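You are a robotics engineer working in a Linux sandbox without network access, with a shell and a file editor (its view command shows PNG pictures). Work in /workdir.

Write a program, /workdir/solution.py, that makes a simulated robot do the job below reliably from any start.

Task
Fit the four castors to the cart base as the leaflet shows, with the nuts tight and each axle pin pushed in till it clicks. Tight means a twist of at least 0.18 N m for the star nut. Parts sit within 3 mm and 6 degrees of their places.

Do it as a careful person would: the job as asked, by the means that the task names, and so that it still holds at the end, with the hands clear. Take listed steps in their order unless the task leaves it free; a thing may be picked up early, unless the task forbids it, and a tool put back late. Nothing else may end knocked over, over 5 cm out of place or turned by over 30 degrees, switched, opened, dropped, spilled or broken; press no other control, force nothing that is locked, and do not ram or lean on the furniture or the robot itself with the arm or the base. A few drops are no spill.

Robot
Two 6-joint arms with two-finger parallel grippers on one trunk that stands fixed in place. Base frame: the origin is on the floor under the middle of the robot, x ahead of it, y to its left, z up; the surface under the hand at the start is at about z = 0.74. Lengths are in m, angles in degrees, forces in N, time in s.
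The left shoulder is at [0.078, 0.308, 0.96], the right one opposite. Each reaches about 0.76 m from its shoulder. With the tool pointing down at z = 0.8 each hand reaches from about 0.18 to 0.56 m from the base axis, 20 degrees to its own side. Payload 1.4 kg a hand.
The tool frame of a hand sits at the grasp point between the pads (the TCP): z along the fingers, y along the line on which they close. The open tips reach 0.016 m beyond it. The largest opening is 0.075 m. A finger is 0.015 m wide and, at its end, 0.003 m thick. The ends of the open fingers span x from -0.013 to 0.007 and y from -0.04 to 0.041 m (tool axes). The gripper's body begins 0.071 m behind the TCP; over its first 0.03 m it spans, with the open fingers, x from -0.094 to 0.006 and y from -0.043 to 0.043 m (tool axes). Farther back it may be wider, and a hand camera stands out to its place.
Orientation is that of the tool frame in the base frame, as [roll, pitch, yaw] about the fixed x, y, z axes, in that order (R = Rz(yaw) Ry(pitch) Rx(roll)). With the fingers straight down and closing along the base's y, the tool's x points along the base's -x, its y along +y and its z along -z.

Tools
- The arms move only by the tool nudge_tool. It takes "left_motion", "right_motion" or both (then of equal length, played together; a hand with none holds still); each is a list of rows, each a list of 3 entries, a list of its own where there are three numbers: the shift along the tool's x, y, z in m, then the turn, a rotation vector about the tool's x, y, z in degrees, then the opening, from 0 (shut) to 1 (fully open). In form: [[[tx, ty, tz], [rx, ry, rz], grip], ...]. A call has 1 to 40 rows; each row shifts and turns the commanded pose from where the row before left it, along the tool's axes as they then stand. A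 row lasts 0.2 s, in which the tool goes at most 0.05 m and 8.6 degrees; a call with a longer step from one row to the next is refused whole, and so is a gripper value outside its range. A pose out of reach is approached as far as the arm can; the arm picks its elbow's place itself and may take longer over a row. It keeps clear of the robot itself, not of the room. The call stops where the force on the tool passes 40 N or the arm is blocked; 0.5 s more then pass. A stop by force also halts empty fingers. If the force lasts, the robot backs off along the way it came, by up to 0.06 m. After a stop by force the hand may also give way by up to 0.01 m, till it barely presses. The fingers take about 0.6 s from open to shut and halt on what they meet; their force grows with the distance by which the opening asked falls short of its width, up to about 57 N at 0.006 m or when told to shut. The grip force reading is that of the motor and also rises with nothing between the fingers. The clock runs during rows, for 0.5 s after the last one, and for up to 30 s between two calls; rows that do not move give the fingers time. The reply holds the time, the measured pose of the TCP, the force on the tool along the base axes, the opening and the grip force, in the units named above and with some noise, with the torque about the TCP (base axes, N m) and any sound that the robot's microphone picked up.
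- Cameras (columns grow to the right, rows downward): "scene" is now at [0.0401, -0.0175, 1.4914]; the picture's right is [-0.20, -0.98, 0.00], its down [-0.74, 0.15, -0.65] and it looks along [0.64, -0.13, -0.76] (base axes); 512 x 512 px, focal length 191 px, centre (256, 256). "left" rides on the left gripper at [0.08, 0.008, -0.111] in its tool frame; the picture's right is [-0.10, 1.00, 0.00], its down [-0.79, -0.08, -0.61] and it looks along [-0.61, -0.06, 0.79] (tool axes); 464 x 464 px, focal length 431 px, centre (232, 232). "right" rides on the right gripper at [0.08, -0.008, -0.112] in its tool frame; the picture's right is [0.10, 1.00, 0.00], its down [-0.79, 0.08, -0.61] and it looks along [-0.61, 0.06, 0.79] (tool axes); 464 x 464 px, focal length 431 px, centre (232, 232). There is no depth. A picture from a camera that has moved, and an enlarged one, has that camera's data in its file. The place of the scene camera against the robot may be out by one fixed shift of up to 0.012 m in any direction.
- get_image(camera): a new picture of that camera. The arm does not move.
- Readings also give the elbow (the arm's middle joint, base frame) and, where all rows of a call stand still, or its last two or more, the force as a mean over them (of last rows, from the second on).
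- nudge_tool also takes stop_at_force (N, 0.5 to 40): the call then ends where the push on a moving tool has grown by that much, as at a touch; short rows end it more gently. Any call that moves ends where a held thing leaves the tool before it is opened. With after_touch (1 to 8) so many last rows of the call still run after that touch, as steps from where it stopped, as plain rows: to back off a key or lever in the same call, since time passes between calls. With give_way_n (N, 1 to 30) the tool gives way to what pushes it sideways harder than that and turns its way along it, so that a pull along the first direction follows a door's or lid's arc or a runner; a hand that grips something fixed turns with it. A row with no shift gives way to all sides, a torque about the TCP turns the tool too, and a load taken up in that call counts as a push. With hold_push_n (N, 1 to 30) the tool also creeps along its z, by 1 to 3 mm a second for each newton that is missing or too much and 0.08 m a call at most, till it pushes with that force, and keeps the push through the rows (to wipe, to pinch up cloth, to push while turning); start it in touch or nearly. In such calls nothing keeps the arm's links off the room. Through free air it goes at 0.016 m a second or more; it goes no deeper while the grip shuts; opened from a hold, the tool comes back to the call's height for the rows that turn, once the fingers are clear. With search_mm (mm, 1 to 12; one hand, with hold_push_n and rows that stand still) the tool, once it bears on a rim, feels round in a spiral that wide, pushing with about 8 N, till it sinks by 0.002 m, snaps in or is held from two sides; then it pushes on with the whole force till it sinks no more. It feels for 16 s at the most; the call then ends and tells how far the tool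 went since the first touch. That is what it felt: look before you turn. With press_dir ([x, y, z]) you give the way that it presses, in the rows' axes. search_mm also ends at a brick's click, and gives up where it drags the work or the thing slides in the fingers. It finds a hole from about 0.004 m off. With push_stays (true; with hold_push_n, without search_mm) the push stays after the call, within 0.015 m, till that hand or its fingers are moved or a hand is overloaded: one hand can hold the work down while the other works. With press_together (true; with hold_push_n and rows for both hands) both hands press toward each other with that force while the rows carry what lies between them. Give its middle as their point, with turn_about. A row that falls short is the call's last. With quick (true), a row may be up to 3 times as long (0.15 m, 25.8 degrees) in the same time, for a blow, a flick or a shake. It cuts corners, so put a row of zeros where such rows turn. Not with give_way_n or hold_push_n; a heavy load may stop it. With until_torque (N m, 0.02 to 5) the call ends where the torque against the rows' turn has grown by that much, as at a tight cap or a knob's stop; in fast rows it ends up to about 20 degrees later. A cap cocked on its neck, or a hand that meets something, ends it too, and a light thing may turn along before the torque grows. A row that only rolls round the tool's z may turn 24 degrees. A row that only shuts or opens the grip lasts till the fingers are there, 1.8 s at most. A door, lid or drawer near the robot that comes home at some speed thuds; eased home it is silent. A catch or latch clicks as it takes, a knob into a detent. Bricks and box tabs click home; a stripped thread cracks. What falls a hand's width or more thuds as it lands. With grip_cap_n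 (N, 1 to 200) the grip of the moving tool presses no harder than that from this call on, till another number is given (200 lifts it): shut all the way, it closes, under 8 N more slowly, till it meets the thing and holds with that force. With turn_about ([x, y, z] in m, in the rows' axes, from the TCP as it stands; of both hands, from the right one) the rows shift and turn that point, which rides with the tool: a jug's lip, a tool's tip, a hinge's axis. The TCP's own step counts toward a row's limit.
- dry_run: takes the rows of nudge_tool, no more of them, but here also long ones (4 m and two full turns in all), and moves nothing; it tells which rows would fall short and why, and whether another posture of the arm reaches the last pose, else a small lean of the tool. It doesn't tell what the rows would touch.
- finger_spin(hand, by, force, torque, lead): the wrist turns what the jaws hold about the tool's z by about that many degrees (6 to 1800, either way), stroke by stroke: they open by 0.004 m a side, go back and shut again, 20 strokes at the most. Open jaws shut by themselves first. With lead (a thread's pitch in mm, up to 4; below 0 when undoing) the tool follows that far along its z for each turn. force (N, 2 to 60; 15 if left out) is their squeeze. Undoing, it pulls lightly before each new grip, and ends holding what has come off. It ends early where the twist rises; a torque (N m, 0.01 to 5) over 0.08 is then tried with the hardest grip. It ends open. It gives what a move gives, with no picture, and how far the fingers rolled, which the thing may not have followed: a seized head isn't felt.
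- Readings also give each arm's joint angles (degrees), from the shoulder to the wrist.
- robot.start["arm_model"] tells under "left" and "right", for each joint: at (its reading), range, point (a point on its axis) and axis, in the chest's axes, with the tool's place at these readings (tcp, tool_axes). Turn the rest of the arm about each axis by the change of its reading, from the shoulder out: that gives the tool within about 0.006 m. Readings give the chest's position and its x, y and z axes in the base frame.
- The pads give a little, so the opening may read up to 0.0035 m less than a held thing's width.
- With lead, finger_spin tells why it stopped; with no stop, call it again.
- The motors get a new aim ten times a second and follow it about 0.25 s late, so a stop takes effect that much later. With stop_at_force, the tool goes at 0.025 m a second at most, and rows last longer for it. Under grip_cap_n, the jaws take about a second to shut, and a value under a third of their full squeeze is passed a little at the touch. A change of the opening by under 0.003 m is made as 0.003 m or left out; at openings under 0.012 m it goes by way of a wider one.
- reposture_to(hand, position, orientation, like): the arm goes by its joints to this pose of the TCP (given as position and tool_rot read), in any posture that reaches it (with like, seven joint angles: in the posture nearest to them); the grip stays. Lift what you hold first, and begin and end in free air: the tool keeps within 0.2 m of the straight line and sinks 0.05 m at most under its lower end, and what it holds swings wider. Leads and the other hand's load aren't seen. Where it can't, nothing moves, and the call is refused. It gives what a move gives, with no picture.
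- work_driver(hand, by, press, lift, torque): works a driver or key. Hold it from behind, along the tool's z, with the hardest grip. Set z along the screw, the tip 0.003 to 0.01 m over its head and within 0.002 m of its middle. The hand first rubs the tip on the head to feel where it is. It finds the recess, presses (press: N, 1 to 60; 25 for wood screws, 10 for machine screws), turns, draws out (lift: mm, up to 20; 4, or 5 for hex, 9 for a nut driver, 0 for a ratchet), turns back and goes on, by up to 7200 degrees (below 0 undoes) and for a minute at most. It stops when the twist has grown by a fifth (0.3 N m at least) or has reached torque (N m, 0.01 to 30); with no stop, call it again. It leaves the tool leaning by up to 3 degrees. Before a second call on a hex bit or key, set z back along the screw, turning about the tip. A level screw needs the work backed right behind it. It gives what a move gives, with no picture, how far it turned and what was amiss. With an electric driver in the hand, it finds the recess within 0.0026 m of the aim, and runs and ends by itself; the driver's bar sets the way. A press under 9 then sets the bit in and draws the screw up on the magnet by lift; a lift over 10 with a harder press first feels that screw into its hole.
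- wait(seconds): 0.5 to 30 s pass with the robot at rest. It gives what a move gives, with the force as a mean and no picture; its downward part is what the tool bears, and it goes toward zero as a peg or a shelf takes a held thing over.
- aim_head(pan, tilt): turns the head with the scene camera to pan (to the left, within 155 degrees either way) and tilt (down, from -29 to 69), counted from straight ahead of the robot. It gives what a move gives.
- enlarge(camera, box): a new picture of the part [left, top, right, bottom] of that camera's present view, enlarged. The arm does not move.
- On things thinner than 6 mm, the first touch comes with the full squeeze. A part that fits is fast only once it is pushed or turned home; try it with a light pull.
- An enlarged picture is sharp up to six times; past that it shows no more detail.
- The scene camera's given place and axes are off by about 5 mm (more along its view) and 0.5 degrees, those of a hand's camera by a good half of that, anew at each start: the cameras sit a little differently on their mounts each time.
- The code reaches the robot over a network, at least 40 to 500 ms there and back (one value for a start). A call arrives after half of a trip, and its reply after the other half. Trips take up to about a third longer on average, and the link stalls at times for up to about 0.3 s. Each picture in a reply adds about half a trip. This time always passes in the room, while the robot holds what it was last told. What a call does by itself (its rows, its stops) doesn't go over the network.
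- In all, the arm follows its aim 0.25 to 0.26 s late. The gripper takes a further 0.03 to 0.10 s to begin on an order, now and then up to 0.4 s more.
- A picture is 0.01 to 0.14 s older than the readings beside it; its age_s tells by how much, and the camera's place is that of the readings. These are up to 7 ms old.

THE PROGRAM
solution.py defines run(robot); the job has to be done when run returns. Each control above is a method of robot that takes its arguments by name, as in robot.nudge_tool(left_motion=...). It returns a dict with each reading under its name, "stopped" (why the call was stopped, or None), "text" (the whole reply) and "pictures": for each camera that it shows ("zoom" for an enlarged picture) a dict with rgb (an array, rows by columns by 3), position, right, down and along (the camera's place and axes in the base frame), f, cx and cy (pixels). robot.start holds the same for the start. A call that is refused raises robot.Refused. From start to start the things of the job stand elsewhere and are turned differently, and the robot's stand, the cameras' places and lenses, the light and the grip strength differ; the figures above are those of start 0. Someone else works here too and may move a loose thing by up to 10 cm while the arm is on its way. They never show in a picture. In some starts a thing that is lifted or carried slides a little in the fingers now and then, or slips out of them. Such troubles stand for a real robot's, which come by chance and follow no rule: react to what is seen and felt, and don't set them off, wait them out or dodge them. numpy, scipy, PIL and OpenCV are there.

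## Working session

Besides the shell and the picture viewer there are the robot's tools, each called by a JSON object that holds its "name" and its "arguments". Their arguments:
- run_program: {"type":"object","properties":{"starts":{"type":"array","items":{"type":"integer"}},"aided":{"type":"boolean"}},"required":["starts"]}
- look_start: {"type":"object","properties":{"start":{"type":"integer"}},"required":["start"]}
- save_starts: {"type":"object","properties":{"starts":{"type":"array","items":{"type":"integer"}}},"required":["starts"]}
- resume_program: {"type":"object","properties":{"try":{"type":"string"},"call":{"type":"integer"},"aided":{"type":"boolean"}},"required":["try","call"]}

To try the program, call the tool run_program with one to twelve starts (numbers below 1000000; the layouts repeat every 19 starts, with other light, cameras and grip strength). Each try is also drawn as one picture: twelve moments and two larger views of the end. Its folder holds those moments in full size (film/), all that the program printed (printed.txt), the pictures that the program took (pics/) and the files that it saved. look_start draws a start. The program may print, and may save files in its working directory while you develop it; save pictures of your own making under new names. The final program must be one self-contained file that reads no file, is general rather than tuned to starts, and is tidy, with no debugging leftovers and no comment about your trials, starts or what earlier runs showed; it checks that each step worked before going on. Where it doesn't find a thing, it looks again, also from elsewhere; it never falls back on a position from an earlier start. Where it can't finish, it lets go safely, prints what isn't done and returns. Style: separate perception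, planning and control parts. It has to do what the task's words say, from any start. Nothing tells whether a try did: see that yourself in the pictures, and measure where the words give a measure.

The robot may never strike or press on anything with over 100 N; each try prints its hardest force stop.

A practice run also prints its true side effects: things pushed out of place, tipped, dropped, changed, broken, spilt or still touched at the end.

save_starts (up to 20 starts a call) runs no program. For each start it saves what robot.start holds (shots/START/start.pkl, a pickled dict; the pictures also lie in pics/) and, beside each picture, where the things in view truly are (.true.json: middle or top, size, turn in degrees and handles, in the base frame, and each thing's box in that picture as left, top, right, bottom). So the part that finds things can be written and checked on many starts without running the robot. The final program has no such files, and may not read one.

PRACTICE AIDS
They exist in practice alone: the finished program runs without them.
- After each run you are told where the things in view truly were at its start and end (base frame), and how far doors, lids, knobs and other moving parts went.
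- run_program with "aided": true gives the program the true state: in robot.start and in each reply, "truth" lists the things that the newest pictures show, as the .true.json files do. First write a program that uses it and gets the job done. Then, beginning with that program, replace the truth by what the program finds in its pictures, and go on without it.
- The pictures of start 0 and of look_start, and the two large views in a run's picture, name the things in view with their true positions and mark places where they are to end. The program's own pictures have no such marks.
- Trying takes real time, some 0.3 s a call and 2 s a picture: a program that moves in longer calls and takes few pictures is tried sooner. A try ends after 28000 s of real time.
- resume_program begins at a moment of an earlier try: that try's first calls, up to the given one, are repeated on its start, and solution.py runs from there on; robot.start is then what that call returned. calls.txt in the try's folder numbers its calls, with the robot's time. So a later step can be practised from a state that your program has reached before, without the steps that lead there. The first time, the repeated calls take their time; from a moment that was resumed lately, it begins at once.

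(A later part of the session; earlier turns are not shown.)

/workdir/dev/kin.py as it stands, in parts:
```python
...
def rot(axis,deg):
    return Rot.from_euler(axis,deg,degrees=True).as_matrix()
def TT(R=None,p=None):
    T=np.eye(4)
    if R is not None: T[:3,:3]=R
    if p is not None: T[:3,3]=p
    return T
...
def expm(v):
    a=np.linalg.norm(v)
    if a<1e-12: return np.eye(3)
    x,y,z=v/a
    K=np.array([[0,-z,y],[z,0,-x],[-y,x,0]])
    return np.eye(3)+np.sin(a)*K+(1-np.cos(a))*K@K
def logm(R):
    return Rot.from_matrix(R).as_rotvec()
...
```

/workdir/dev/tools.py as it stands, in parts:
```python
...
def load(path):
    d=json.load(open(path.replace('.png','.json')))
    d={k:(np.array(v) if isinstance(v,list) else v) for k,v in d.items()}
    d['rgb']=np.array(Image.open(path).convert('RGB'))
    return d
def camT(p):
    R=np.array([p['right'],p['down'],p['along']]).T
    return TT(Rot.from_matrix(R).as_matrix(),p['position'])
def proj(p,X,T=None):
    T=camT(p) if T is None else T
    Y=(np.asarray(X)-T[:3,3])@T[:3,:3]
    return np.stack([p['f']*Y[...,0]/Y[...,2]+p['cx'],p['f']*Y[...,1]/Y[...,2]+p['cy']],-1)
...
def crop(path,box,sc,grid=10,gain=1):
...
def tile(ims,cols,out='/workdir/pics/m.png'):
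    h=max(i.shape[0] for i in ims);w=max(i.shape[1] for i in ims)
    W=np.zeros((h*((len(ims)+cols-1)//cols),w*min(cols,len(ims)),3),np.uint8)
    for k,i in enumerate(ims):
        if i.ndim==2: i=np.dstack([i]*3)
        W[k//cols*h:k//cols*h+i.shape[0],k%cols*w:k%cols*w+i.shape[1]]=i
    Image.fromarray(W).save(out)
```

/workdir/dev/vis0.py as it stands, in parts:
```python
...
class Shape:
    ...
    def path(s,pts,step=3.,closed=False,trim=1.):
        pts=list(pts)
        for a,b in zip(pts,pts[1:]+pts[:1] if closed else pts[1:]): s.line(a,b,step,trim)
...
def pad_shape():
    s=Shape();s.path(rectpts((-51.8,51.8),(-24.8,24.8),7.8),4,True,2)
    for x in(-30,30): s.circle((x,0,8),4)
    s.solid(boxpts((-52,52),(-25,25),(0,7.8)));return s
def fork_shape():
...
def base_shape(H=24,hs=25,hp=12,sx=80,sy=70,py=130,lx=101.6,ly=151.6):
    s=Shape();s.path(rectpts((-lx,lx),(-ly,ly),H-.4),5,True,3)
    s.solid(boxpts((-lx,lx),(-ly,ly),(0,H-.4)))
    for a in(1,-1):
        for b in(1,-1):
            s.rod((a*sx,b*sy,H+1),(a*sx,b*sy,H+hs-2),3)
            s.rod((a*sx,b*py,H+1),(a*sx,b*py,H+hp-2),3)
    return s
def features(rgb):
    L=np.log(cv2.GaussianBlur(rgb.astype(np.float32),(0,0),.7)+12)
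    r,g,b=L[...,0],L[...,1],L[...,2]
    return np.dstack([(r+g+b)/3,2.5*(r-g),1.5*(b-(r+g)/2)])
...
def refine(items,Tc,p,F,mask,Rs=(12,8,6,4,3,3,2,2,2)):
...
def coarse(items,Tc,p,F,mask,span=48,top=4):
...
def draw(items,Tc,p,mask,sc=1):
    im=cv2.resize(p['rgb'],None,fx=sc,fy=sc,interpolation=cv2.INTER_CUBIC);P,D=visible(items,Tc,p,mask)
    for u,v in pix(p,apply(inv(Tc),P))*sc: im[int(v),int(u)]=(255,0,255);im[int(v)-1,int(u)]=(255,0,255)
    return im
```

{"name": "run_program", "arguments": {"starts": [0,15,11,19], "aided": true}}

```text
start 0: the program ran to its end; ended at 182 s after 90 calls; force stops 0; side effects: none; picture: runs/006_start0/film.png
truly, at the start (base frame, m): cart base middle [0.545, -0.08, 0.773], turned -90.0 degrees; bumper pad middle [0.37, 0.287, 0.753], turned 104.0 degrees; castor fork middle [0.392, 0.16, 0.771], turned -90.0 degrees; castor wheel middle [0.392, -0.301, 0.776], turned -90.0 degrees; bumper pad middle [0.474, 0.298, 0.753], turned -90.0 degrees; castor fork middle [0.474, 0.16, 0.771], turned -90.0 degrees; castor wheel middle [0.474, -0.301, 0.776], turned -90.0 degrees; bumper pad middle [0.556, 0.298, 0.753], turned -90.0 degrees; castor fork middle [0.556, 0.16, 0.771], turned -90.0 degrees; castor wheel middle [0.556, -0.301, 0.776], turned -90.0 degrees; bumper pad middle [0.638, 0.298, 0.753], turned -90.0 degrees; castor fork middle [0.638, 0.16, 0.771], turned -90.0 degrees; castor wheel middle [0.638, -0.301, 0.776], turned -90.0 degrees; axle pin middle [0.397, -0.385, 0.763], turned -90.0 degrees; axle pin middle [0.479, -0.385, 0.763], turned -90.0 degrees; axle pin middle [0.561, -0.385, 0.763], turned -90.0 degrees
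truly, at the end (base frame, m): cart base middle [0.545, -0.08, 0.773], turned -90.0 degrees; bumper pad middle [0.37, 0.287, 0.753], turned 104.0 degrees; castor fork middle [0.392, 0.16, 0.771], turned -90.0 degrees; castor wheel middle [0.392, -0.301, 0.776], turned -90.0 degrees; bumper pad middle [0.474, 0.298, 0.753], turned -90.0 degrees; castor fork middle [0.474, 0.16, 0.771], turned -90.0 degrees; castor wheel middle [0.474, -0.301, 0.776], turned -90.0 degrees; bumper pad middle [0.556, 0.298, 0.753], turned -90.0 degrees; castor fork middle [0.556, 0.16, 0.771], turned -90.0 degrees; castor wheel middle [0.556, -0.301, 0.776], turned -90.0 degrees; bumper pad middle [0.638, 0.298, 0.753], turned -90.0 degrees; castor fork middle [0.638, 0.16, 0.771], turned -90.0 degrees; castor kit board middle [0.515, -0.08, 0.753], turned -90.0 degrees
one F [-2.6, 0.1, -1.2] q [10.9, 35.2, 0.0, 76.0, 41.3, 86.3, -69.1] gap 0.0749
right go [ 0.4185 -0.156   0.8908] err [ 2.5  0.2 -3.3 -0.3 -0.  -0. ] None F [1.7, 0.7, -0.2] q [23.4, 26.9, 0.0, 91.5, 50.2, 90.7, -11.1] gap 0.0749
right go [ 0.4289 -0.1729  0.898 ] err [-1.7  0.5  1.1 -0.1 -0.6  0.5] None F [-1.4, 0.5, -1.2] q [14.7, 32.5, 0.0, 81.0, 63.2, 87.8, 33.0] gap 0.0749
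right go [ 0.5459 -0.0817  0.885 ] err [-1.6  0.6  3.7 -0.  -0.3 -0.2] None F [-3.0, 0.1, -0.5] q [25.1, 41.4, 0.0, 71.3, 46.0, 77.4, -88.1] gap 0.0749
right go [ 0.4274 -0.1493  0.887 ] err [-1.6  2.  -4.3  0.1  0.7  0.4] None F [-0.7, -0.2, -0.1] q [25.9, 38.5, 0.0, 75.3, 64.6, 96.8, -4.2] gap 0.0749
right go [ 0.4944 -0.1185  0.8869] err [-1.4  0.1 -4.7 -0.2  0.6 -0.2] None F [1.7, 1.5, 0.3] q [31.5, 39.5, 0.0, 76.3, 57.9, 99.9, -95.6] gap 0.0749
right go [ 0.402  -0.2001  0.9294] err [ 0.9  3.  -2.7  0.4  0.3  0.7] None F [2.1, 1.0, 0.5] q [31.4, 24.6, 0.0, 92.3, 60.7, 115.5, -28.7] gap 0.0749
right go [ 0.5435 -0.1564  0.8891] err [-1.1  2.6  6.   0.1 -0.7 -0.4] None F [-3.8, -0.3, 1.0] q [20.7, 62.1, 0.0, 29.5, 78.9, 93.2, -33.4] gap 0.0749
right go [ 0.4426 -0.1656  0.8973] err [-0.3 -0.3 -3.5  0.1  0.5  0.3] None F [1.6, 0.8, -0.7] q [14.6, 22.6, 0.0, 97.4, 52.9, 93.1, 103.0] gap 0.0749
right go [ 0.4935 -0.088   0.905 ] err [-1.4  0.5  3.7  1.2 -0.  -0.6] None F [-2.9, -2.2, -0.1] q [32.8, 51.9, 0.0, 47.2, 70.7, 113.4, 15.2] gap 0.0749
right go [ 0.405  -0.1652  0.8696] err [-1.6  0.5 -3.7 -0.3  0.2 -0. ] None F [1.0, 0.5, 0.2] q [27.5, 29.8, 0.0, 93.5, 51.5, 106.5, 12.1] gap 0.0749
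right go [ 0.5519 -0.1343  0.8896] err [-3.8  2.   3.2  0.5  0.   0. ] None F [-1.8, -0.2, 0.7] q [30.5, 48.8, 0.0, 62.5, 56.6, 112.5, -80.3] gap 0.0749
right go [ 0.42  -0.066  0.871] err [ 0.6 -1.9 -3.8 -0.6  0.4  0.1] None F [2.3, 2.2, 0.0] q [38.6, 42.3, 0.0, 72.8, 60.1, 97.9, -28.8] gap 0.0749
right go [ 0.5129 -0.0641  0.8601] err [-0.1 -0.5 -1.6  0.3  0.4  0.2] None F [1.2, 0.5, -0.5] q [27.3, 38.3, 0.0, 83.6, 41.4, 103.2, 113.0] gap 0.0749
right go [ 0.4491 -0.057   0.8785] err [ 1.3 -0.5 -3.7  0.2  0.3 -0.3] None F [-0.3, -0.6, -0.5] q [34.3, 27.9, 0.0, 96.4, 26.9, 91.3, -21.3] gap 0.0749
right go [ 0.5503 -0.1026  0.9164] err [-0.7  0.7  3.5 -0.1 -0.9  0.7] None F [-1.9, -0.1, -1.1] q [15.4, 45.8, 0.0, 57.5, 58.4, 83.5, 75.2] gap 0.0749
right go [ 0.3848 -0.2087  0.8818] err [ 0.2  2.8 -2.2  0.7  0.7  0.2] None F [2.1, 0.6, -0.8] q [12.2, 19.5, 0.0, 104.3, 47.6, 83.1, 4.3] gap 0.0749

start 15: the program ran to its end; ended at 176 s after 90 calls; force stops 0; side effects: none; picture: runs/006_start15/film.png
truly, at the start (base frame, m): cart base middle [0.545, -0.03, 0.773], turned -90.0 degrees; bumper pad middle [0.36, 0.363, 0.753], turned 172.0 degrees; castor fork middle [0.392, 0.21, 0.771], turned -90.0 degrees; castor wheel middle [0.392, -0.251, 0.776], turned -90.0 degrees; bumper pad middle [0.474, 0.348, 0.753], turned -90.0 degrees; castor fork middle [0.474, 0.21, 0.771], turned -90.0 degrees; castor wheel middle [0.474, -0.251, 0.776], turned -90.0 degrees; bumper pad middle [0.556, 0.348, 0.753], turned -90.0 degrees; castor fork middle [0.556, 0.21, 0.771], turned -90.0 degrees; castor wheel middle [0.556, -0.251, 0.776], turned -90.0 degrees; bumper pad middle [0.638, 0.348, 0.753], turned -90.0 degrees; castor fork middle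 [0.638, 0.21, 0.771], turned -90.0 degrees; castor wheel middle [0.638, -0.251, 0.776], turned -90.0 degrees; star nut middle [0.4, -0.376, 0.757], turned -62.0 degrees; star nut middle [0.484, -0.376, 0.757], turned -143.0 degrees; axle pin middle [0.479, -0.335, 0.763], turned -90.0 degrees
truly, at the end (base frame, m): cart base middle [0.545, -0.03, 0.773], turned -90.0 degrees; bumper pad middle [0.36, 0.363, 0.753], turned 172.0 degrees; castor fork middle [0.392, 0.21, 0.771], turned -90.0 degrees; castor wheel middle [0.392, -0.251, 0.776], turned -90.0 degrees; bumper pad middle [0.474, 0.348, 0.753], turned -90.0 degrees; castor fork middle [0.474, 0.21, 0.771], turned -90.0 degrees; castor wheel middle [0.474, -0.251, 0.776], turned -90.0 degrees; bumper pad middle [0.556, 0.348, 0.753], turned -90.0 degrees; castor fork middle [0.556, 0.21, 0.771], turned -90.0 degrees; bumper pad middle [0.638, 0.348, 0.753], turned -90.0 degrees; castor fork middle [0.638, 0.21, 0.771], turned -90.0 degrees; castor kit board middle [0.515, -0.03, 0.753], turned -90.0 degrees; castor leaflet middle [0.842, 0.022, 0.873], turned -81.0 degrees
-0.1] None F [1.8, 2.5, -0.2] q [25.5, 35.4, 0.0, 83.9, 42.7, 95.2, -91.5] gap 0.0749
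right go [ 0.4452 -0.0805  0.9164] err [ 0.3 -0.8 -4.2 -0.6  0.5 -0.2] None F [2.7, 1.3, 0.2] q [23.2, 33.1, 0.0, 77.9, 61.6, 88.1, 84.0] gap 0.0749
right go [ 0.4272 -0.1437  0.8946] err [-0.8  0.6 -3.4  0.   0.9 -0.6] None F [2.1, 0.2, 0.3] q [23.1, 27.2, 0.0, 90.1, 49.8, 94.2, 17.4] gap 0.0749
right go [ 0.4312 -0.0421  0.8794] err [-1.1 -0.5  1.6  0.5  0.1 -0.9] None F [-0.7, -1.8, -0.9] q [44.8, 41.2, 0.0, 74.1, 58.7, 104.0, -62.2] gap 0.0749
right go [ 0.4219 -0.0978  0.8863] err [-0.5  1.  -0.2 -0.2 -0.2  0.5] None F [-1.5, -1.8, -0.5] q [35.1, 44.6, 0.0, 65.3, 70.1, 105.2, 2.7] gap 0.0749
right go [ 0.5799 -0.1802  0.9179] err [-4.5 -2.5 -0.4 -0.1  0.4 -0.5] None F [0.0, 1.0, -0.5] q [16.7, 38.3, 0.0, 71.6, 42.9, 88.9, -63.8] gap 0.0749
right go [ 0.4185 -0.106   0.8908] err [ 1.8 -1.2 -4.  -0.3  0.1 -0.2] None F [0.6, -0.4, 0.4] q [29.5, 31.7, 0.0, 84.3, 52.8, 91.9, -4.9] gap 0.0749
right go [ 0.4289 -0.1229  0.898 ] err [-0.3 -0.1  2.1 -0.1 -0.5  0.2] None F [-2.6, -2.0, -0.2] q [21.0, 36.4, 0.0, 74.5, 65.6, 88.1, 39.5] gap 0.0749
right go [ 0.5459 -0.0317  0.885 ] err [-2.8 -1.5  3.9  0.  -0.3 -0.4] None F [-2.5, -1.0, -0.5] q [30.1, 46.8, 0.0, 62.0, 48.9, 79.2, -83.1] gap 0.0749
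right go [ 0.4274 -0.0993  0.887 ] err [-0.4  2.5 -5.   0.4  0.1  0.4] None F [1.3, 1.3, -0.4] q [31.6, 44.7, 0.0, 64.8, 69.0, 97.0, 1.6] gap 0.0749
right go [ 0.4944 -0.0685  0.8869] err [-1.  -1.1 -6.2 -0.3  0.8 -0.3] None F [1.8, 0.7, 0.4] q [36.6, 47.2, 0.0, 63.4, 64.2, 100.4, -90.3] gap 0.0749
right go [ 0.402  -0.1501  0.9294] err [ 0.1  3.8 -6.4  0.4  0.5  0.4] None F [1.3, 1.0, 0.8] q [37.5, 32.0, 0.0, 81.8, 66.8, 115.4, -21.6] gap 0.0749
right go [ 0.4426 -0.1156  0.8973] err [-0.7 -0.1 -4.8 -0.5  0.6  0. ] None F [0.8, 0.6, -0.4] q [21.9, 26.3, 0.0, 92.1, 55.2, 94.5, 110.5] gap 0.0749
right go [ 0.405  -0.1152  0.8696] err [ 0.8  0.5  1.7  0.7 -0.3 -0.5] None F [1.1, 0.0, 1.4] q [33.1, 34.8, 0.0, 83.9, 56.9, 106.3, 18.5] gap 0.0749
right go [ 0.5519 -0.0843  0.8896] err [-2.9  1.   3.4  0.4 -0.   0. ] None F [-4.6, -1.8, -0.2] q [35.3, 59.0, 0.0, 43.5, 67.4, 113.5, -75.3] gap 0.0749
right go [ 0.42  -0.016  0.871] err [ 0.2 -3.7 -6.8 -0.6  0.7 -0.1] None F [0.6, 0.8, -0.7] q [43.1, 51.8, 0.0, 56.6, 67.7, 98.0, -24.1] gap 0.0749
right go [ 0.4491 -0.007   0.8785] err [-0.9  0.5 -4.8 -0.7  0.4  0.3] None F [1.8, 1.4, 0.6] q [40.0, 34.6, 0.0, 85.9, 31.6, 94.1, -17.0] gap 0.0749

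start 11: the program ran to its end; ended at 171 s after 90 calls; force stops 0; side effects: none; picture: runs/006_start11/film.png
truly, at the start (base frame, m): cart base middle [0.545, -0.03, 0.773], turned -90.0 degrees; bumper pad middle [0.392, 0.348, 0.753], turned -90.0 degrees; castor fork middle [0.392, 0.21, 0.771], turned -90.0 degrees; castor wheel middle [0.392, -0.251, 0.776], turned -90.0 degrees; bumper pad middle [0.474, 0.348, 0.753], turned -90.0 degrees; castor fork middle [0.474, 0.21, 0.771], turned -90.0 degrees; castor wheel middle [0.474, -0.251, 0.776], turned -90.0 degrees; bumper pad middle [0.556, 0.348, 0.753], turned -90.0 degrees; castor fork middle [0.556, 0.21, 0.771], turned -90.0 degrees; castor wheel middle [0.556, -0.251, 0.776], turned -90.0 degrees; bumper pad middle [0.681, 0.315, 0.753], turned -179.0 degrees; castor fork middle [0.638, 0.21, 0.771], turned -90.0 degrees; castor wheel middle [0.638, -0.251, 0.776], turned -90.0 degrees; star nut middle [0.512, -0.469, 0.757], turned -43.0 degrees; axle pin middle [0.397, -0.335, 0.763], turned -90.0 degrees; star nut middle [0.412, -0.485, 0.748], turned -170.0 degrees
truly, at the end (base frame, m): cart base middle [0.545, -0.03, 0.773], turned -90.0 degrees; bumper pad middle [0.392, 0.348, 0.753], turned -90.0 degrees; castor fork middle [0.392, 0.21, 0.771], turned -90.0 degrees; castor wheel middle [0.392, -0.251, 0.776], turned -90.0 degrees; bumper pad middle [0.474, 0.348, 0.753], turned -90.0 degrees; castor fork middle [0.474, 0.21, 0.771], turned -90.0 degrees; castor wheel middle [0.474, -0.251, 0.776], turned -90.0 degrees; bumper pad middle [0.556, 0.348, 0.753], turned -90.0 degrees; castor fork middle [0.556, 0.21, 0.771], turned -90.0 degrees; bumper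 pad middle [0.681, 0.315, 0.753], turned -179.0 degrees; castor fork middle [0.638, 0.21, 0.771], turned -90.0 degrees; castor kit board middle [0.515, -0.03, 0.753], turned -90.0 degrees; castor leaflet middle [0.846, -0.039, 0.873], turned -98.0 degrees
 0.9 -5.7 -0.5  0.7 -0.3] None F [1.3, 1.7, 1.2] q [25.6, 35.7, 0.0, 83.9, 42.6, 95.3, -91.2] gap 0.075
right go [ 0.4452 -0.0805  0.9164] err [ 0.2 -0.7 -4.7 -0.5  0.4  0.2] None F [1.6, 1.1, 0.6] q [23.2, 32.9, 0.0, 78.3, 61.2, 88.0, 83.6] gap 0.075
right go [ 0.4272 -0.1437  0.8946] err [-0.6  1.1 -3.2  0.1  1.  -0.4] None F [2.5, 1.9, 0.4] q [23.0, 27.4, 0.0, 89.9, 50.0, 94.0, 17.2] gap 0.075
right go [ 0.4312 -0.0421  0.8794] err [ 0.2 -1.5  3.7  0.8  0.  -0.6] None F [-1.8, -2.0, -0.1] q [44.5, 40.9, 0.0, 74.2, 58.7, 103.8, -62.8] gap 0.075
right go [ 0.4219 -0.0978  0.8863] err [-0.6  1.8 -0.4  0.  -0.2  0.4] None F [-1.7, -1.4, 1.2] q [35.1, 44.7, 0.0, 65.1, 70.1, 105.0, 2.7] gap 0.075
right go [ 0.5799 -0.1802  0.9179] err [-5.7 -0.3 -6.3 -0.5  1.1 -0.2] None F [-1.0, -0.2, -0.5] q [17.0, 39.0, 0.0, 71.4, 43.2, 88.9, -63.8] gap 0.075
right go [ 0.4185 -0.106   0.8908] err [ 1.9 -1.3 -3.9 -0.1  0.1  0. ] None F [2.5, 1.1, 0.0] q [29.4, 31.6, 0.0, 84.5, 52.7, 91.7, -5.2] gap 0.075
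right go [ 0.4289 -0.1229  0.898 ] err [-1.  -0.   1.7 -0.2 -0.5  0.4] None F [-2.8, -1.1, -0.4] q [21.1, 36.3, 0.0, 74.7, 65.5, 88.2, 39.5] gap 0.075
right go [ 0.5459 -0.0317  0.885 ] err [-1.1  0.5  5.9  0.5 -0.6 -0.6] None F [-0.1, 0.4, 0.7] q [30.2, 47.0, 0.0, 61.4, 48.8, 79.1, -82.8] gap 0.075
right go [ 0.4274 -0.0993  0.887 ] err [-1.4  2.  -2.9  0.3  0.5  0.3] None F [2.3, 1.0, -0.4] q [31.5, 44.8, 0.0, 64.2, 69.9, 96.8, 1.6] gap 0.075
right go [ 0.4944 -0.0685  0.8869] err [-1.3 -1.2 -6.1 -0.2  0.7 -0.6] None F [-0.3, 0.8, -0.2] q [36.6, 47.2, 0.0, 63.5, 64.1, 100.4, -90.0] gap 0.075
right go [ 0.402  -0.1501  0.9294] err [ 0.4  4.1 -4.5  0.5  0.7  0.4] None F [0.4, 0.3, -0.2] q [37.4, 32.1, 0.0, 81.2, 67.4, 115.3, -21.7] gap 0.075
right go [ 0.4426 -0.1156  0.8973] err [-0.8 -0.2 -3.3 -0.4  0.3  0.4] None F [2.0, 0.7, -1.0] q [21.9, 26.1, 0.0, 92.3, 55.0, 94.5, 110.1] gap 0.075
right go [ 0.405  -0.1152  0.8696] err [ 0.1 -0.1  1.7  0.6 -0.  -0.5] None F [1.5, 0.5, 1.3] q [33.0, 34.9, 0.0, 83.9, 57.0, 106.2, 18.4] gap 0.075
right go [ 0.5519 -0.0843  0.8896] err [-0.8  2.5  2.6  0.9 -0.2 -0.1] None F [2.7, 2.3, 0.2] q [35.2, 59.6, 0.0, 42.4, 67.5, 113.2, -75.2] gap 0.075
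right go [ 0.42  -0.016  0.871] err [ 0.8 -2.2 -5.2 -0.5  0.5  0.1] None F [1.7, 1.8, -0.7] q [43.2, 51.9, 0.0, 56.2, 67.9, 98.1, -24.2] gap 0.075
right go [ 0.4491 -0.007   0.8785] err [-2.1  0.1 -4.  -0.7  0.5  0.3] None F [1.9, 1.5, 0.6] q [40.1, 34.3, 0.0, 86.2, 31.6, 94.3, -17.0] gap 0.075

start 19: the program ran to its end; ended at 205 s after 90 calls; force stops 0; side effects: none; picture: runs/006_start19/film.png
truly, at the start (base frame, m): cart base middle [0.545, -0.08, 0.773], turned -90.0 degrees; bumper pad middle [0.37, 0.287, 0.753], turned 104.0 degrees; castor fork middle [0.392, 0.16, 0.771], turned -90.0 degrees; castor wheel middle [0.392, -0.301, 0.776], turned -90.0 degrees; bumper pad middle [0.474, 0.298, 0.753], turned -90.0 degrees; castor fork middle [0.474, 0.16, 0.771], turned -90.0 degrees; castor wheel middle [0.474, -0.301, 0.776], turned -90.0 degrees; bumper pad middle [0.556, 0.298, 0.753], turned -90.0 degrees; castor fork middle [0.556, 0.16, 0.771], turned -90.0 degrees; castor wheel middle [0.556, -0.301, 0.776], turned -90.0 degrees; bumper pad middle [0.638, 0.298, 0.753], turned -90.0 degrees; castor fork middle [0.638, 0.16, 0.771], turned -90.0 degrees; castor wheel middle [0.638, -0.301, 0.776], turned -90.0 degrees; star nut middle [0.465, -0.471, 0.757], turned 172.0 degrees; axle pin middle [0.397, -0.385, 0.763], turned -90.0 degrees; star nut middle [0.539, -0.462, 0.757], turned 37.0 degrees
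truly, at the end (base frame, m): cart base middle [0.545, -0.08, 0.773], turned -90.0 degrees; bumper pad middle [0.37, 0.287, 0.753], turned 104.0 degrees; castor fork middle [0.392, 0.16, 0.771], turned -90.0 degrees; castor wheel middle [0.392, -0.301, 0.776], turned -90.0 degrees; bumper pad middle [0.474, 0.298, 0.753], turned -90.0 degrees; castor fork middle [0.474, 0.16, 0.771], turned -90.0 degrees; castor wheel middle [0.474, -0.301, 0.776], turned -90.0 degrees; bumper pad middle [0.556, 0.298, 0.753], turned -90.0 degrees; castor fork middle [0.556, 0.16, 0.771], turned -90.0 degrees; castor wheel middle [0.556, -0.301, 0.776], turned -90.0 degrees; bumper pad middle [0.638, 0.298, 0.753], turned -90.0 degrees; castor fork middle [0.638, 0.16, 0.771], turned -90.0 degrees; star nut middle [0.465, -0.471, 0.757], turned 172.0 degrees; axle pin middle [0.397, -0.385, 0.763], turned -90.0 degrees; star nut middle [0.539, -0.462, 0.757], turned 37.0 degrees; star nut middle [0.557, -0.548, 0.748], turned 150.0 degrees
 -0.1 -0.4 -0.4] None F [-0.1, -0.4, 0.3] q [11.1, 35.3, 0.0, 75.5, 41.4, 86.4, -69.0] gap 0.075
right go [ 0.4185 -0.156   0.8908] err [ 1.  -0.4 -3.  -0.1 -0.1  0.1] None F [0.5, 0.0, 0.6] q [23.3, 26.5, 0.0, 92.0, 50.0, 90.6, -11.2] gap 0.075
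right go [ 0.4289 -0.1729  0.898 ] err [-2.2  0.2  1.8 -0.  -0.2  0.5] None F [-2.5, -0.2, -0.7] q [14.6, 32.8, 0.0, 80.4, 63.9, 87.6, 32.9] gap 0.075
right go [ 0.5459 -0.0817  0.885 ] err [-3.3 -0.9  3.1 -0.  -0.2 -0.6] None F [-2.1, -2.1, -0.7] q [25.0, 41.0, 0.0, 72.1, 45.8, 77.4, -87.9] gap 0.075
right go [ 0.4274 -0.1493  0.887 ] err [-2.7  1.5 -3.7  0.1  0.7  0.4] None F [-0.2, -0.4, -0.6] q [26.0, 38.2, 0.0, 75.7, 64.5, 96.8, -4.1] gap 0.075
right go [ 0.4944 -0.1185  0.8869] err [-2.8 -0.9 -5.1 -0.2  0.8 -0.3] None F [0.7, 0.8, 0.4] q [31.5, 39.2, 0.0, 76.9, 57.7, 99.8, -95.5] gap 0.075
right go [ 0.402  -0.2001  0.9294] err [-1.   2.2 -5.7  0.1  1.   0.3] None F [0.3, -0.4, 0.1] q [31.3, 25.0, 0.0, 92.3, 61.0, 115.3, -28.4] gap 0.075
right go [ 0.5435 -0.1564  0.8891] err [-0.   2.   4.6  0.1 -0.7 -0.1] None F [-3.9, -1.1, -0.7] q [20.6, 62.5, 0.0, 29.1, 79.0, 93.2, -33.7] gap 0.075
right go [ 0.4426 -0.1656  0.8973] err [-1.7 -0.7 -3.2  0.1  0.6  0.1] None F [2.5, 0.9, -0.6] q [14.5, 22.5, 0.0, 97.6, 53.0, 93.1, 103.2] gap 0.075
right go [ 0.4935 -0.088   0.905 ] err [-2.4 -0.2  2.9  0.9  0.1 -0.1] None F [-3.4, -2.2, -1.1] q [32.9, 51.5, 0.0, 48.2, 70.2, 113.5, 14.8] gap 0.075
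right go [ 0.405  -0.1652  0.8696] err [-1.7  0.1 -2.7 -0.2  0.5 -0.1] None F [2.0, 0.7, 0.0] q [27.3, 29.7, 0.0, 93.3, 51.9, 106.3, 12.2] gap 0.075
right go [ 0.5519 -0.1343  0.8896] err [-3.6  1.   3.8  0.6 -0.1 -0. ] None F [0.3, 0.2, 0.0] q [30.4, 48.5, 0.0, 63.0, 56.2, 112.4, -80.4] gap 0.075
right go [ 0.42  -0.066  0.871] err [-0.3 -1.8 -3.1 -0.6  0.4  0.2] None F [2.6, 2.3, 0.3] q [38.7, 42.2, 0.0, 72.8, 60.2, 97.9, -28.8] gap 0.075
right go [ 0.5129 -0.0641  0.8601] err [-0.6 -0.5 -2.7  0.2  0.5  0.3] None F [2.4, 1.0, -0.2] q [27.4, 38.5, 0.0, 83.6, 41.3, 103.3, 113.0] gap 0.075
right go [ 0.4491 -0.057   0.8785] err [ 2.1 -0.2 -3.1  0.5 -0.  -0.5] None F [1.3, 0.2, -0.2] q [34.2, 27.7, 0.0, 96.6, 26.6, 91.2, -21.3] gap 0.075
right go [ 0.5503 -0.1026  0.9164] err [-0.9  0.9  3.  -0.  -0.3  0.3] None F [-3.8, -0.5, -1.7] q [15.3, 46.3, 0.0, 56.8, 59.0, 83.3, 75.6] gap 0.075
right go [ 0.3848 -0.2087  0.8818] err [ 1.   2.2 -2.   0.6  0.9  0.1] None F [3.0, 1.1, -0.4] q [12.1, 19.9, 0.0, 103.8, 47.9, 83.2, 4.4] gap 0.075
```

```bash
cd /workdir; ls runs
```

```text
002_start0
003_start0
004_start0
005_start0
006_start0
006_start11
006_start15
006_start19
```

```bash
cd /workdir; cat > dev/fit3.py <<'E'
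import sys; sys.path.insert(0,'/workdir/dev')
from tools import *
exec(open('/workdir/dev/vis0.py').read())
import time
def scene(yc,pads):
    it=[(base_shape(),TT(None,[.545,yc,.749]))]
    fs,ps=fork_shape(),pad_shape()
    for x in(.392,.474,.556,.638): it.append((fs,TT(rot('z',90),[x,yc+.24,.749])))
    for x in(.474,.556): it.append((ps,TT(rot('z',90),[x,yc+.378,.749])))
    return it
if __name__=='__main__':
  out={}
  for st,yc in((0,-.08),(15,-.03),(11,-.03),(19,-.08)):
    start,Ll,Rl=pickle.load(open(f'runs/006_start{st}/log.pkl','rb'))
    it=scene(yc,None)
    for h,lg in(('left',Ll),('right',Rl)):
        st_=np.array([r['pictures'][h]['rgb'].max(2) for _,r in lg])
        m=(np.percentile(st_,80,axis=0)<np.percentile(st_,80,axis=0)[:150].mean()*.6).astype(np.uint8)
        mask=cv2.dilate(cv2.morphologyEx(m,cv2.MORPH_CLOSE,np.ones((15,15))),np.ones((9,9)))>0
        ims=[];res=[]
        for _,r in lg:
            p=r['pictures'][h];F=features(p['rgb']);T0=camT(p);t0=time.time()
            try:
                c=[refine(it,T,p,F,mask) for T in coarse(it,T0,p,F,mask)]
            except Exception as e: print(e);continue
            T,sc,cov,_=max(c,key=lambda c:c[1])
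            res.append((r,T,sc,cov))
            if st==0: print(h,round(sc,2),((T[:3,3]-T0[:3,3])*1e3).round(1),np.degrees(logm(T[:3,:3]@T0[:3,:3].T)).round(2),(np.sqrt(np.diag(cov))[:3]*1e3).round(1),round(time.time()-t0,1))
            im=draw(it,T,p,mask);im[mask]//=2;ims.append(im)
        out[st,h]=(start,res)
        if st==0: tile(ims[:6],3,f'pics/fit_{h}.png')
  pickle.dump(out,open('/tmp/fit3.pkl','wb'))
E
python3 dev/fit3.py
```

```text
left 0.62 [ 12.1  -4.  -17.3] [ 5.4   4.88 -1.2 ] [1.6 1.  0.4] 0.2
left 0.53 [9.  1.7 3.1] [ 1.63  2.77 -1.72] [0.5 0.4 0.2] 0.4
left 0.6 [12.8 -7.8 -1.8] [ 4.77  2.04 -1.2 ] [2.7 3.  1.4] 0.2
left 0.5 [ 12.4  -5.  -20.1] [ 5.41  1.78 -0.19] [0.6 1.  0.5] 0.2
left 0.56 [ 7.7 -5.3  2.6] [ 2.37  2.65 -1.24] [0.5 0.6 0.3] 0.3
left 0.55 [ 4.5  5.7 -6.1] [ 2.21  2.29 -1.38] [0.4 0.4 0.2] 0.4
left 0.56 [ 8.8 -1.7  4. ] [ 2.02  2.81 -1.58] [0.6 0.6 0.2] 0.3
left 0.52 [ 3.   0.8 -4.3] [ 1.17  2.42 -1.57] [0.4 0.4 0.2] 0.3
left 0.55 [ 7.5 -1.8  2.8] [ 1.54  2.73 -1.14] [0.5 0.4 0.2] 0.4
left 0.47 [ 8.6  5.2 -2.6] [ 3.23  1.96 -1.08] [0.5 0.7 0.3] 0.2
left 0.51 [8.1 2.1 3.1] [ 1.85  2.61 -1.56] [0.4 0.3 0.2] 0.4
left 0.52 [13.  -0.1  3.9] [ 4.65  2.44 -0.89] [0.5 0.7 0.4] 0.2
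left 0.57 [8.4 0.2 0.5] [ 2.33  2.62 -1.61] [0.8 0.8 0.4] 0.2
left 0.64 [ 1.6  1.6 -2.5] [ 0.62  2.74 -1.74] [1.  1.1 0.6] 0.2
left 0.54 [ 4.5  6.7 -5.2] [ 2.    1.76 -1.47] [0.5 0.5 0.2] 0.4
left 0.51 [ 2.5 -4.2 -5.4] [ 1.44  1.79 -1.11] [0.9 1.7 0.5] 0.3
left 0.56 [10.7 -2.2 -0.9] [ 4.16  3.08 -0.93] [0.7 0.4 0.4] 0.3
left 0.45 [13.4 -1.3 -6.7] [ 3.9   2.52 -0.56] [0.8 1.3 0.4] 0.2
left 0.52 [10.  -0.3  2.7] [ 2.08  2.66 -1.65] [0.5 0.3 0.2] 0.3
left 0.56 [ 2.3  6.5 -6. ] [ 2.2   2.87 -1.22] [0.3 0.5 0.2] 0.4
left 0.57 [1.6 4.7 0.1] [-0.2   2.45 -1.58] [0.9 0.8 0.3] 0.2
left 0.52 [ 7.6  5.1 -1.4] [ 2.63  2.21 -1.45] [0.6 0.5 0.3] 0.3
right 0.57 [5.7 4.9 1.4] [-0.8   0.02  1.82] [0.9 0.9 0.2] 0.2
right 0.68 [ -2.2   1.8 -12.8] [-2.04  0.17  1.77] [1.  2.  0.9] 0.2
right 0.64 [-1.9 -4.7 -9.8] [-0.66 -1.31  1.94] [0.9 0.9 0.6] 0.2
right 0.63 [  7.6   3.5 -33.6] [3.21 0.02 1.76] [1.5 2.3 2.2] 0.2
right 0.58 [ 2.8 -5.5  3.7] [-0.29  0.72  2.4 ] [0.6 1.1 0.6] 0.2
right 0.51 [ 8.7 -2.9 -3.8] [-0.22  0.28  2.15] [1.2 1.1 1. ] 0.3
right 0.53 [ 1.8 -7.5 -7.2] [-0.39 -1.12  2.07] [0.5 0.7 0.4] 0.2
right 0.63 [-4.  -2.4 -2.4] [-0.6  -0.54  2.08] [1.1 1.1 0.8] 0.2
right 0.55 [ 6.2 -1.7 -1.1] [-0.35 -0.57  1.94] [0.5 0.4 0.2] 0.4
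right 0.58 [ 3.3 -4.9  3.9] [-0.08  0.74  2.29] [0.6 1.  0.6] 0.2
right 0.64 [ 2.3 17.4 15.6] [-4.69 -1.64  3.38] [6.3 7.3 1.6] 0.2
right 0.66 [ -0.5  -0.9 -11.2] [-0.71 -1.18  2.01] [1.2 1.1 0.8] 0.2
right 0.53 [-2.3 -5.3 -0. ] [-0.59 -0.98  1.91] [1.4 1.4 0.3] 0.2
right 0.69 [-6.8 -2.7 -3. ] [ 0.32 -0.15  2.09] [2.8 7.8 1.4] 0.2
right 0.67 [-11.4 -20.2 -14.5] [ 0.14 -2.64  3.46] [2.1 3.5 0.8] 0.2
right 0.59 [ 0.7 -8.  -7.4] [-0.43 -0.64  2.54] [0.7 0.7 0.7] 0.2
right 0.55 [10.7 -0.2  1.1] [-1.02  1.63  2.03] [2.3 1.4 0.3] 0.2
right 0.53 [  4.8  -7.  -12.2] [ 0.7  -1.25  2.32] [0.7 1.5 1.7] 0.3
right 0.79 [ -6.2  -9.1 -14.2] [-1.59  0.25  1.75] [1.4 1.6 1.1] 0.2
right 0.52 [ 3.4 -6.2 -8.3] [-0.64 -1.57  1.77] [0.4 0.7 0.4] 0.3
right 0.67 [-18.9  -7.   -3.1] [ 0.09 -2.07  2.95] [3.  1.9 0.5] 0.2
right 0.57 [-0.6 -4.7 -6.1] [-0.42 -1.07  2.1 ] [0.9 0.7 0.7] 0.2
```

View /workdir/pics/fit_left.png

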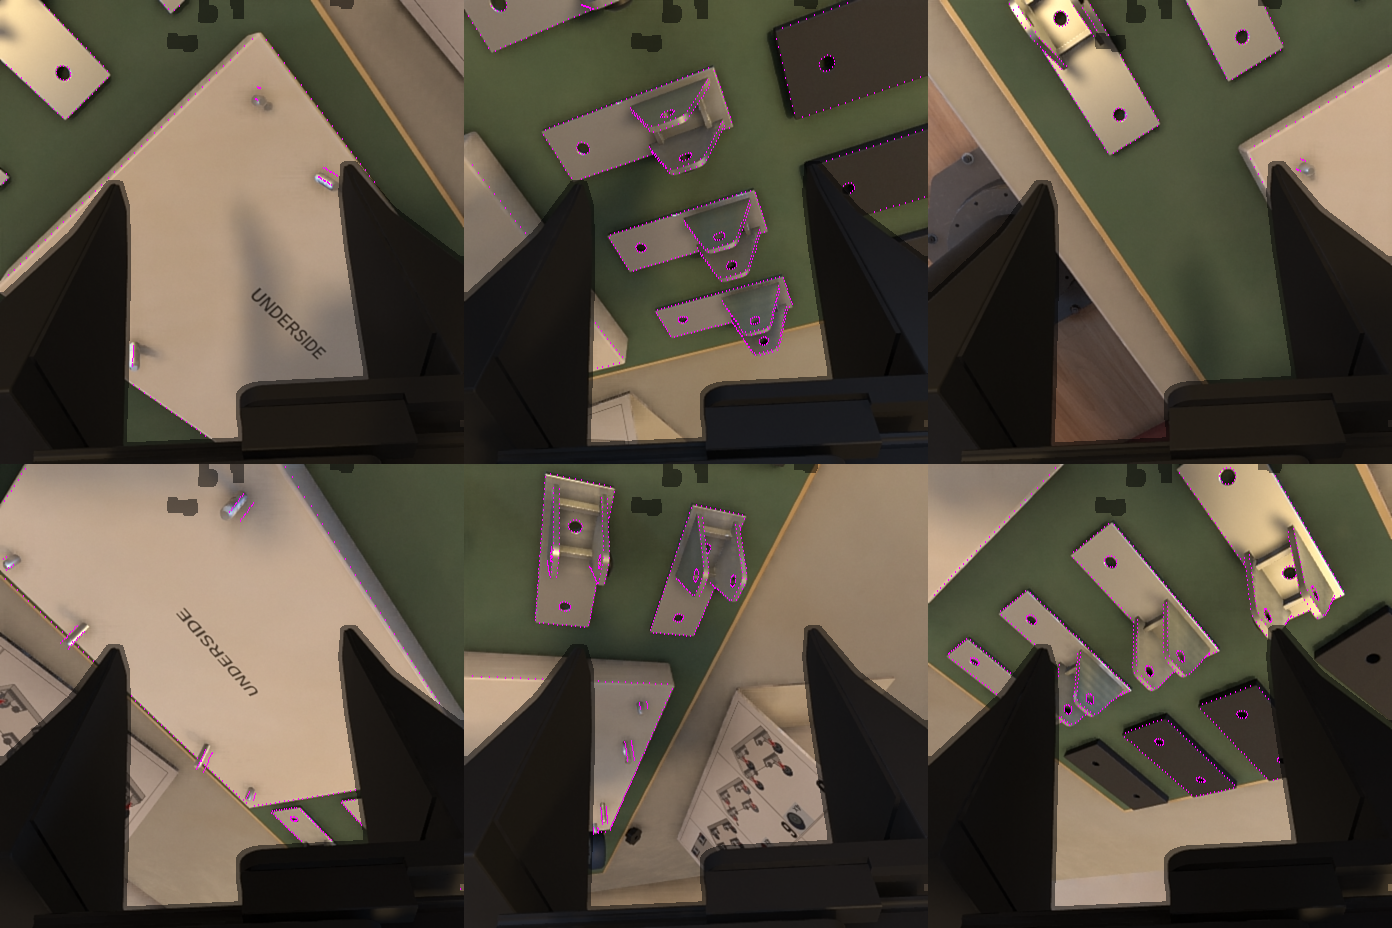

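```bash
cd /workdir; cat > /tmp/m4.py <<'E'
import sys; sys.path.insert(0,'/workdir/dev')
from tools import *
tile([crop('runs/005_start0/pics/028_zoom.png',(0,10,464,464),2,20),crop('runs/004_start0/pics/090_left.png',(0,0,464,330),2,20)],2)
E
python3 /tmp/m4.py
```

```text
(no output)
```

View /workdir/pics/m.png

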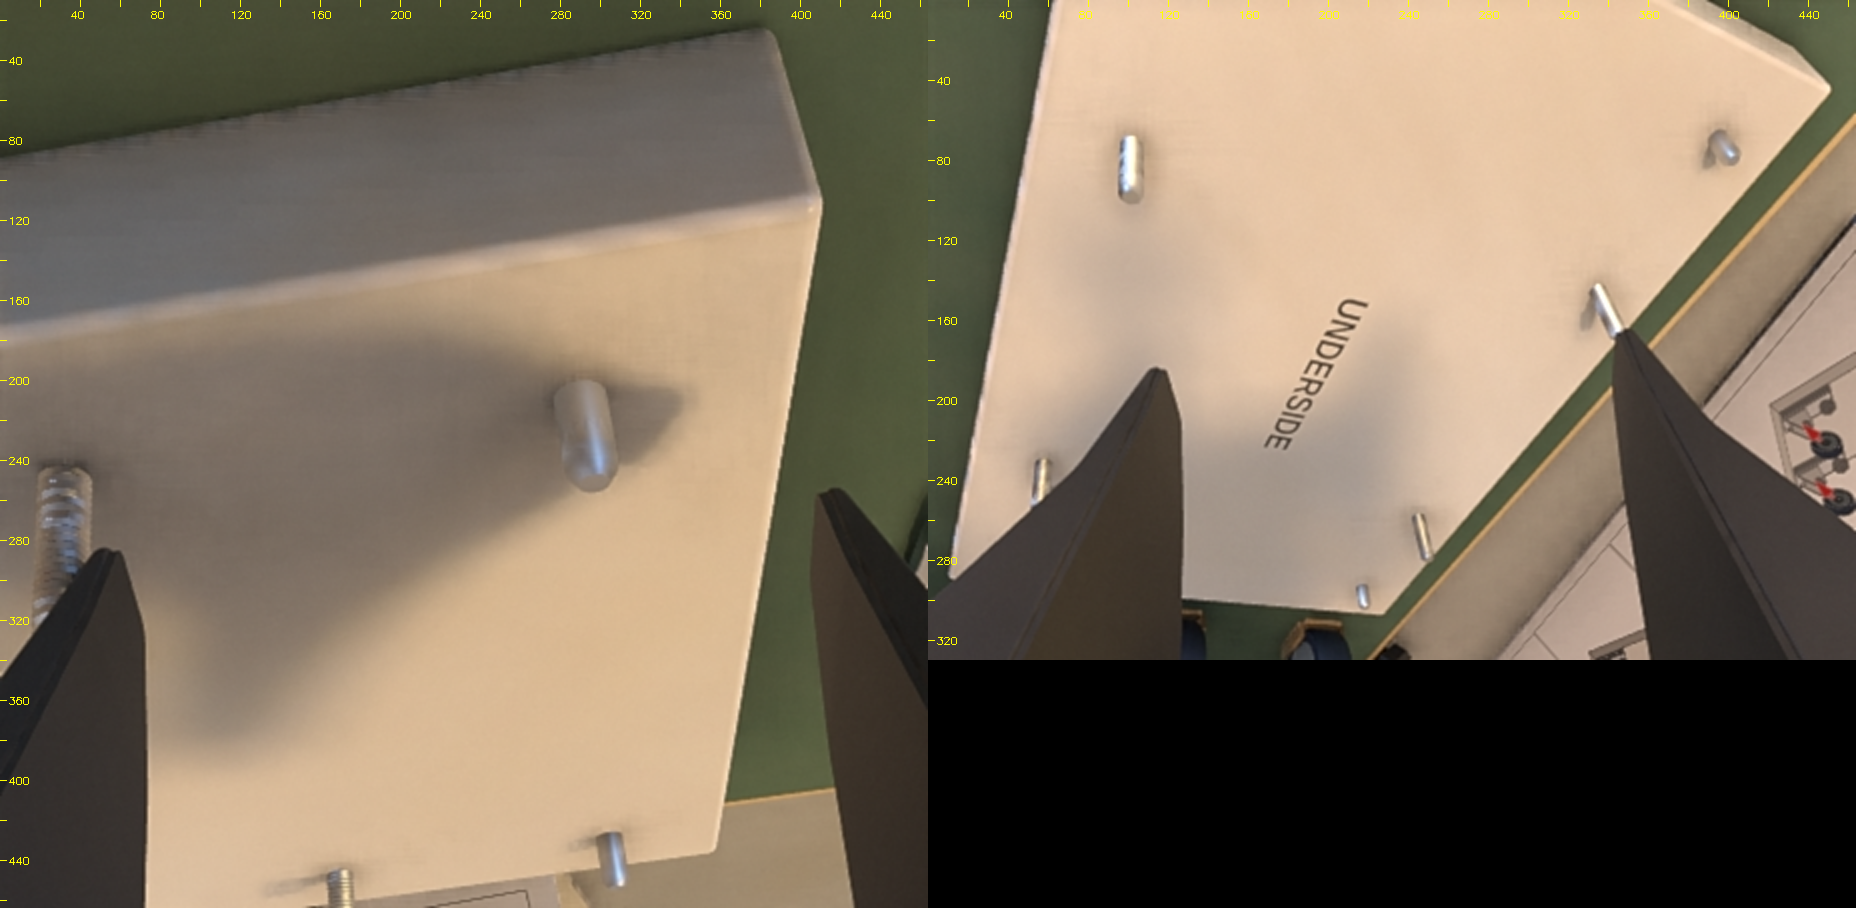

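```bash
cd /workdir; cat > /tmp/m3.py <<'E'
import sys; sys.path.insert(0,'/workdir/dev')
from tools import *
from scipy.optimize import least_squares
P=dict(H=24,sx=80,sy=70,py=130,zs=49,zp=36)
obs={'runs/005_start0/pics/028_zoom.png':[('-102,152,H',410,111),('-102,152,0',386,24),('102,152,H',358,435),('-sx,py,H',290,209),('-sx,py,zp',295.5,248),('-sx,sy,H',32,251),('sx,py,H',305,428),('sx,py,zp',307.5,451),('sx,sy,H',170,447)],
'runs/004_start0/pics/090_left.png':[('102,152,H',451,45),('102,152,0',434,24),('102,-152,H',228,307.5),('-102,-152,H',10.5,288),('-sx,sy,H',101.3,72.5),('-sx,sy,zs',101.5,97),('sx,sy,H',334,145),('sx,-sy,H',244.8,259),('sx,-sy,zs',250,278.5),('-sx,-sy,H',58,232),('sx,py,H',395,69.5),('sx,py,zp',402,79),('sx,-py,H',217,294),('sx,-py,zp',218,302)],
'runs/004_start0/pics/115_right.png':[('-102,-152,H',112,56),('-102,-152,0',125,38),('-sx,-py,H',170.5,119.5),('-sx,-py,zp',168.7,131.5),('-sx,-sy,H',304.7,136.5),('-sx,-sy,zs',312.5,161)]}
W=TT(None,[0.545,-0.08,0.749])
pics={k:load(k) for k in obs}
names=list(P)
def cam(k,x): 
    T=camT(pics[k]); return T@TT(expm(x[3:]),x[:3])
def res(x):
    D=dict(zip(names,x[:len(names)]));out=[]
    for i,k in enumerate(obs):
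        T=cam(k,x[len(names)+6*i:len(names)+6*i+6])
        X=np.array([eval(o[0],{},D) for o in obs[k]])/1000
        out.append((proj(pics[k],X@W[:3,:3].T+W[:3,3],T)-np.array([o[1:] for o in obs[k]])).ravel())
    return np.concatenate(out)
s=least_squares(res,np.r_[list(P.values()),np.zeros(6*len(obs))],loss='soft_l1')
print({n:round(float(v),2) for n,v in zip(names,s.x)},np.abs(s.fun).mean(),np.abs(s.fun).max())
for i,k in enumerate(obs):
    x=s.x[len(names)+6*i:][:6];T=cam(k,x);T0=camT(pics[k]);print((T[:3,3]-T0[:3,3])*1000,np.degrees(logm(T[:3,:3]@T0[:3,:3].T)))
E
python3 /tmp/m3.py
```

```text
{'H': 24.28, 'sx': 78.07, 'sy': 67.5, 'py': 127.5, 'zs': 45.95, 'zp': 34.94} 0.44407649355564993 2.004860709460729
[ 9.4879 10.5615 -3.4888] [ 3.8842  2.0889 -1.3713]
[10.7606  3.3681 -0.4821] [ 2.929   2.1086 -1.7472]
[-6.3235 -4.439  -2.2342] [-0.5249 -1.6081  1.8348]
```

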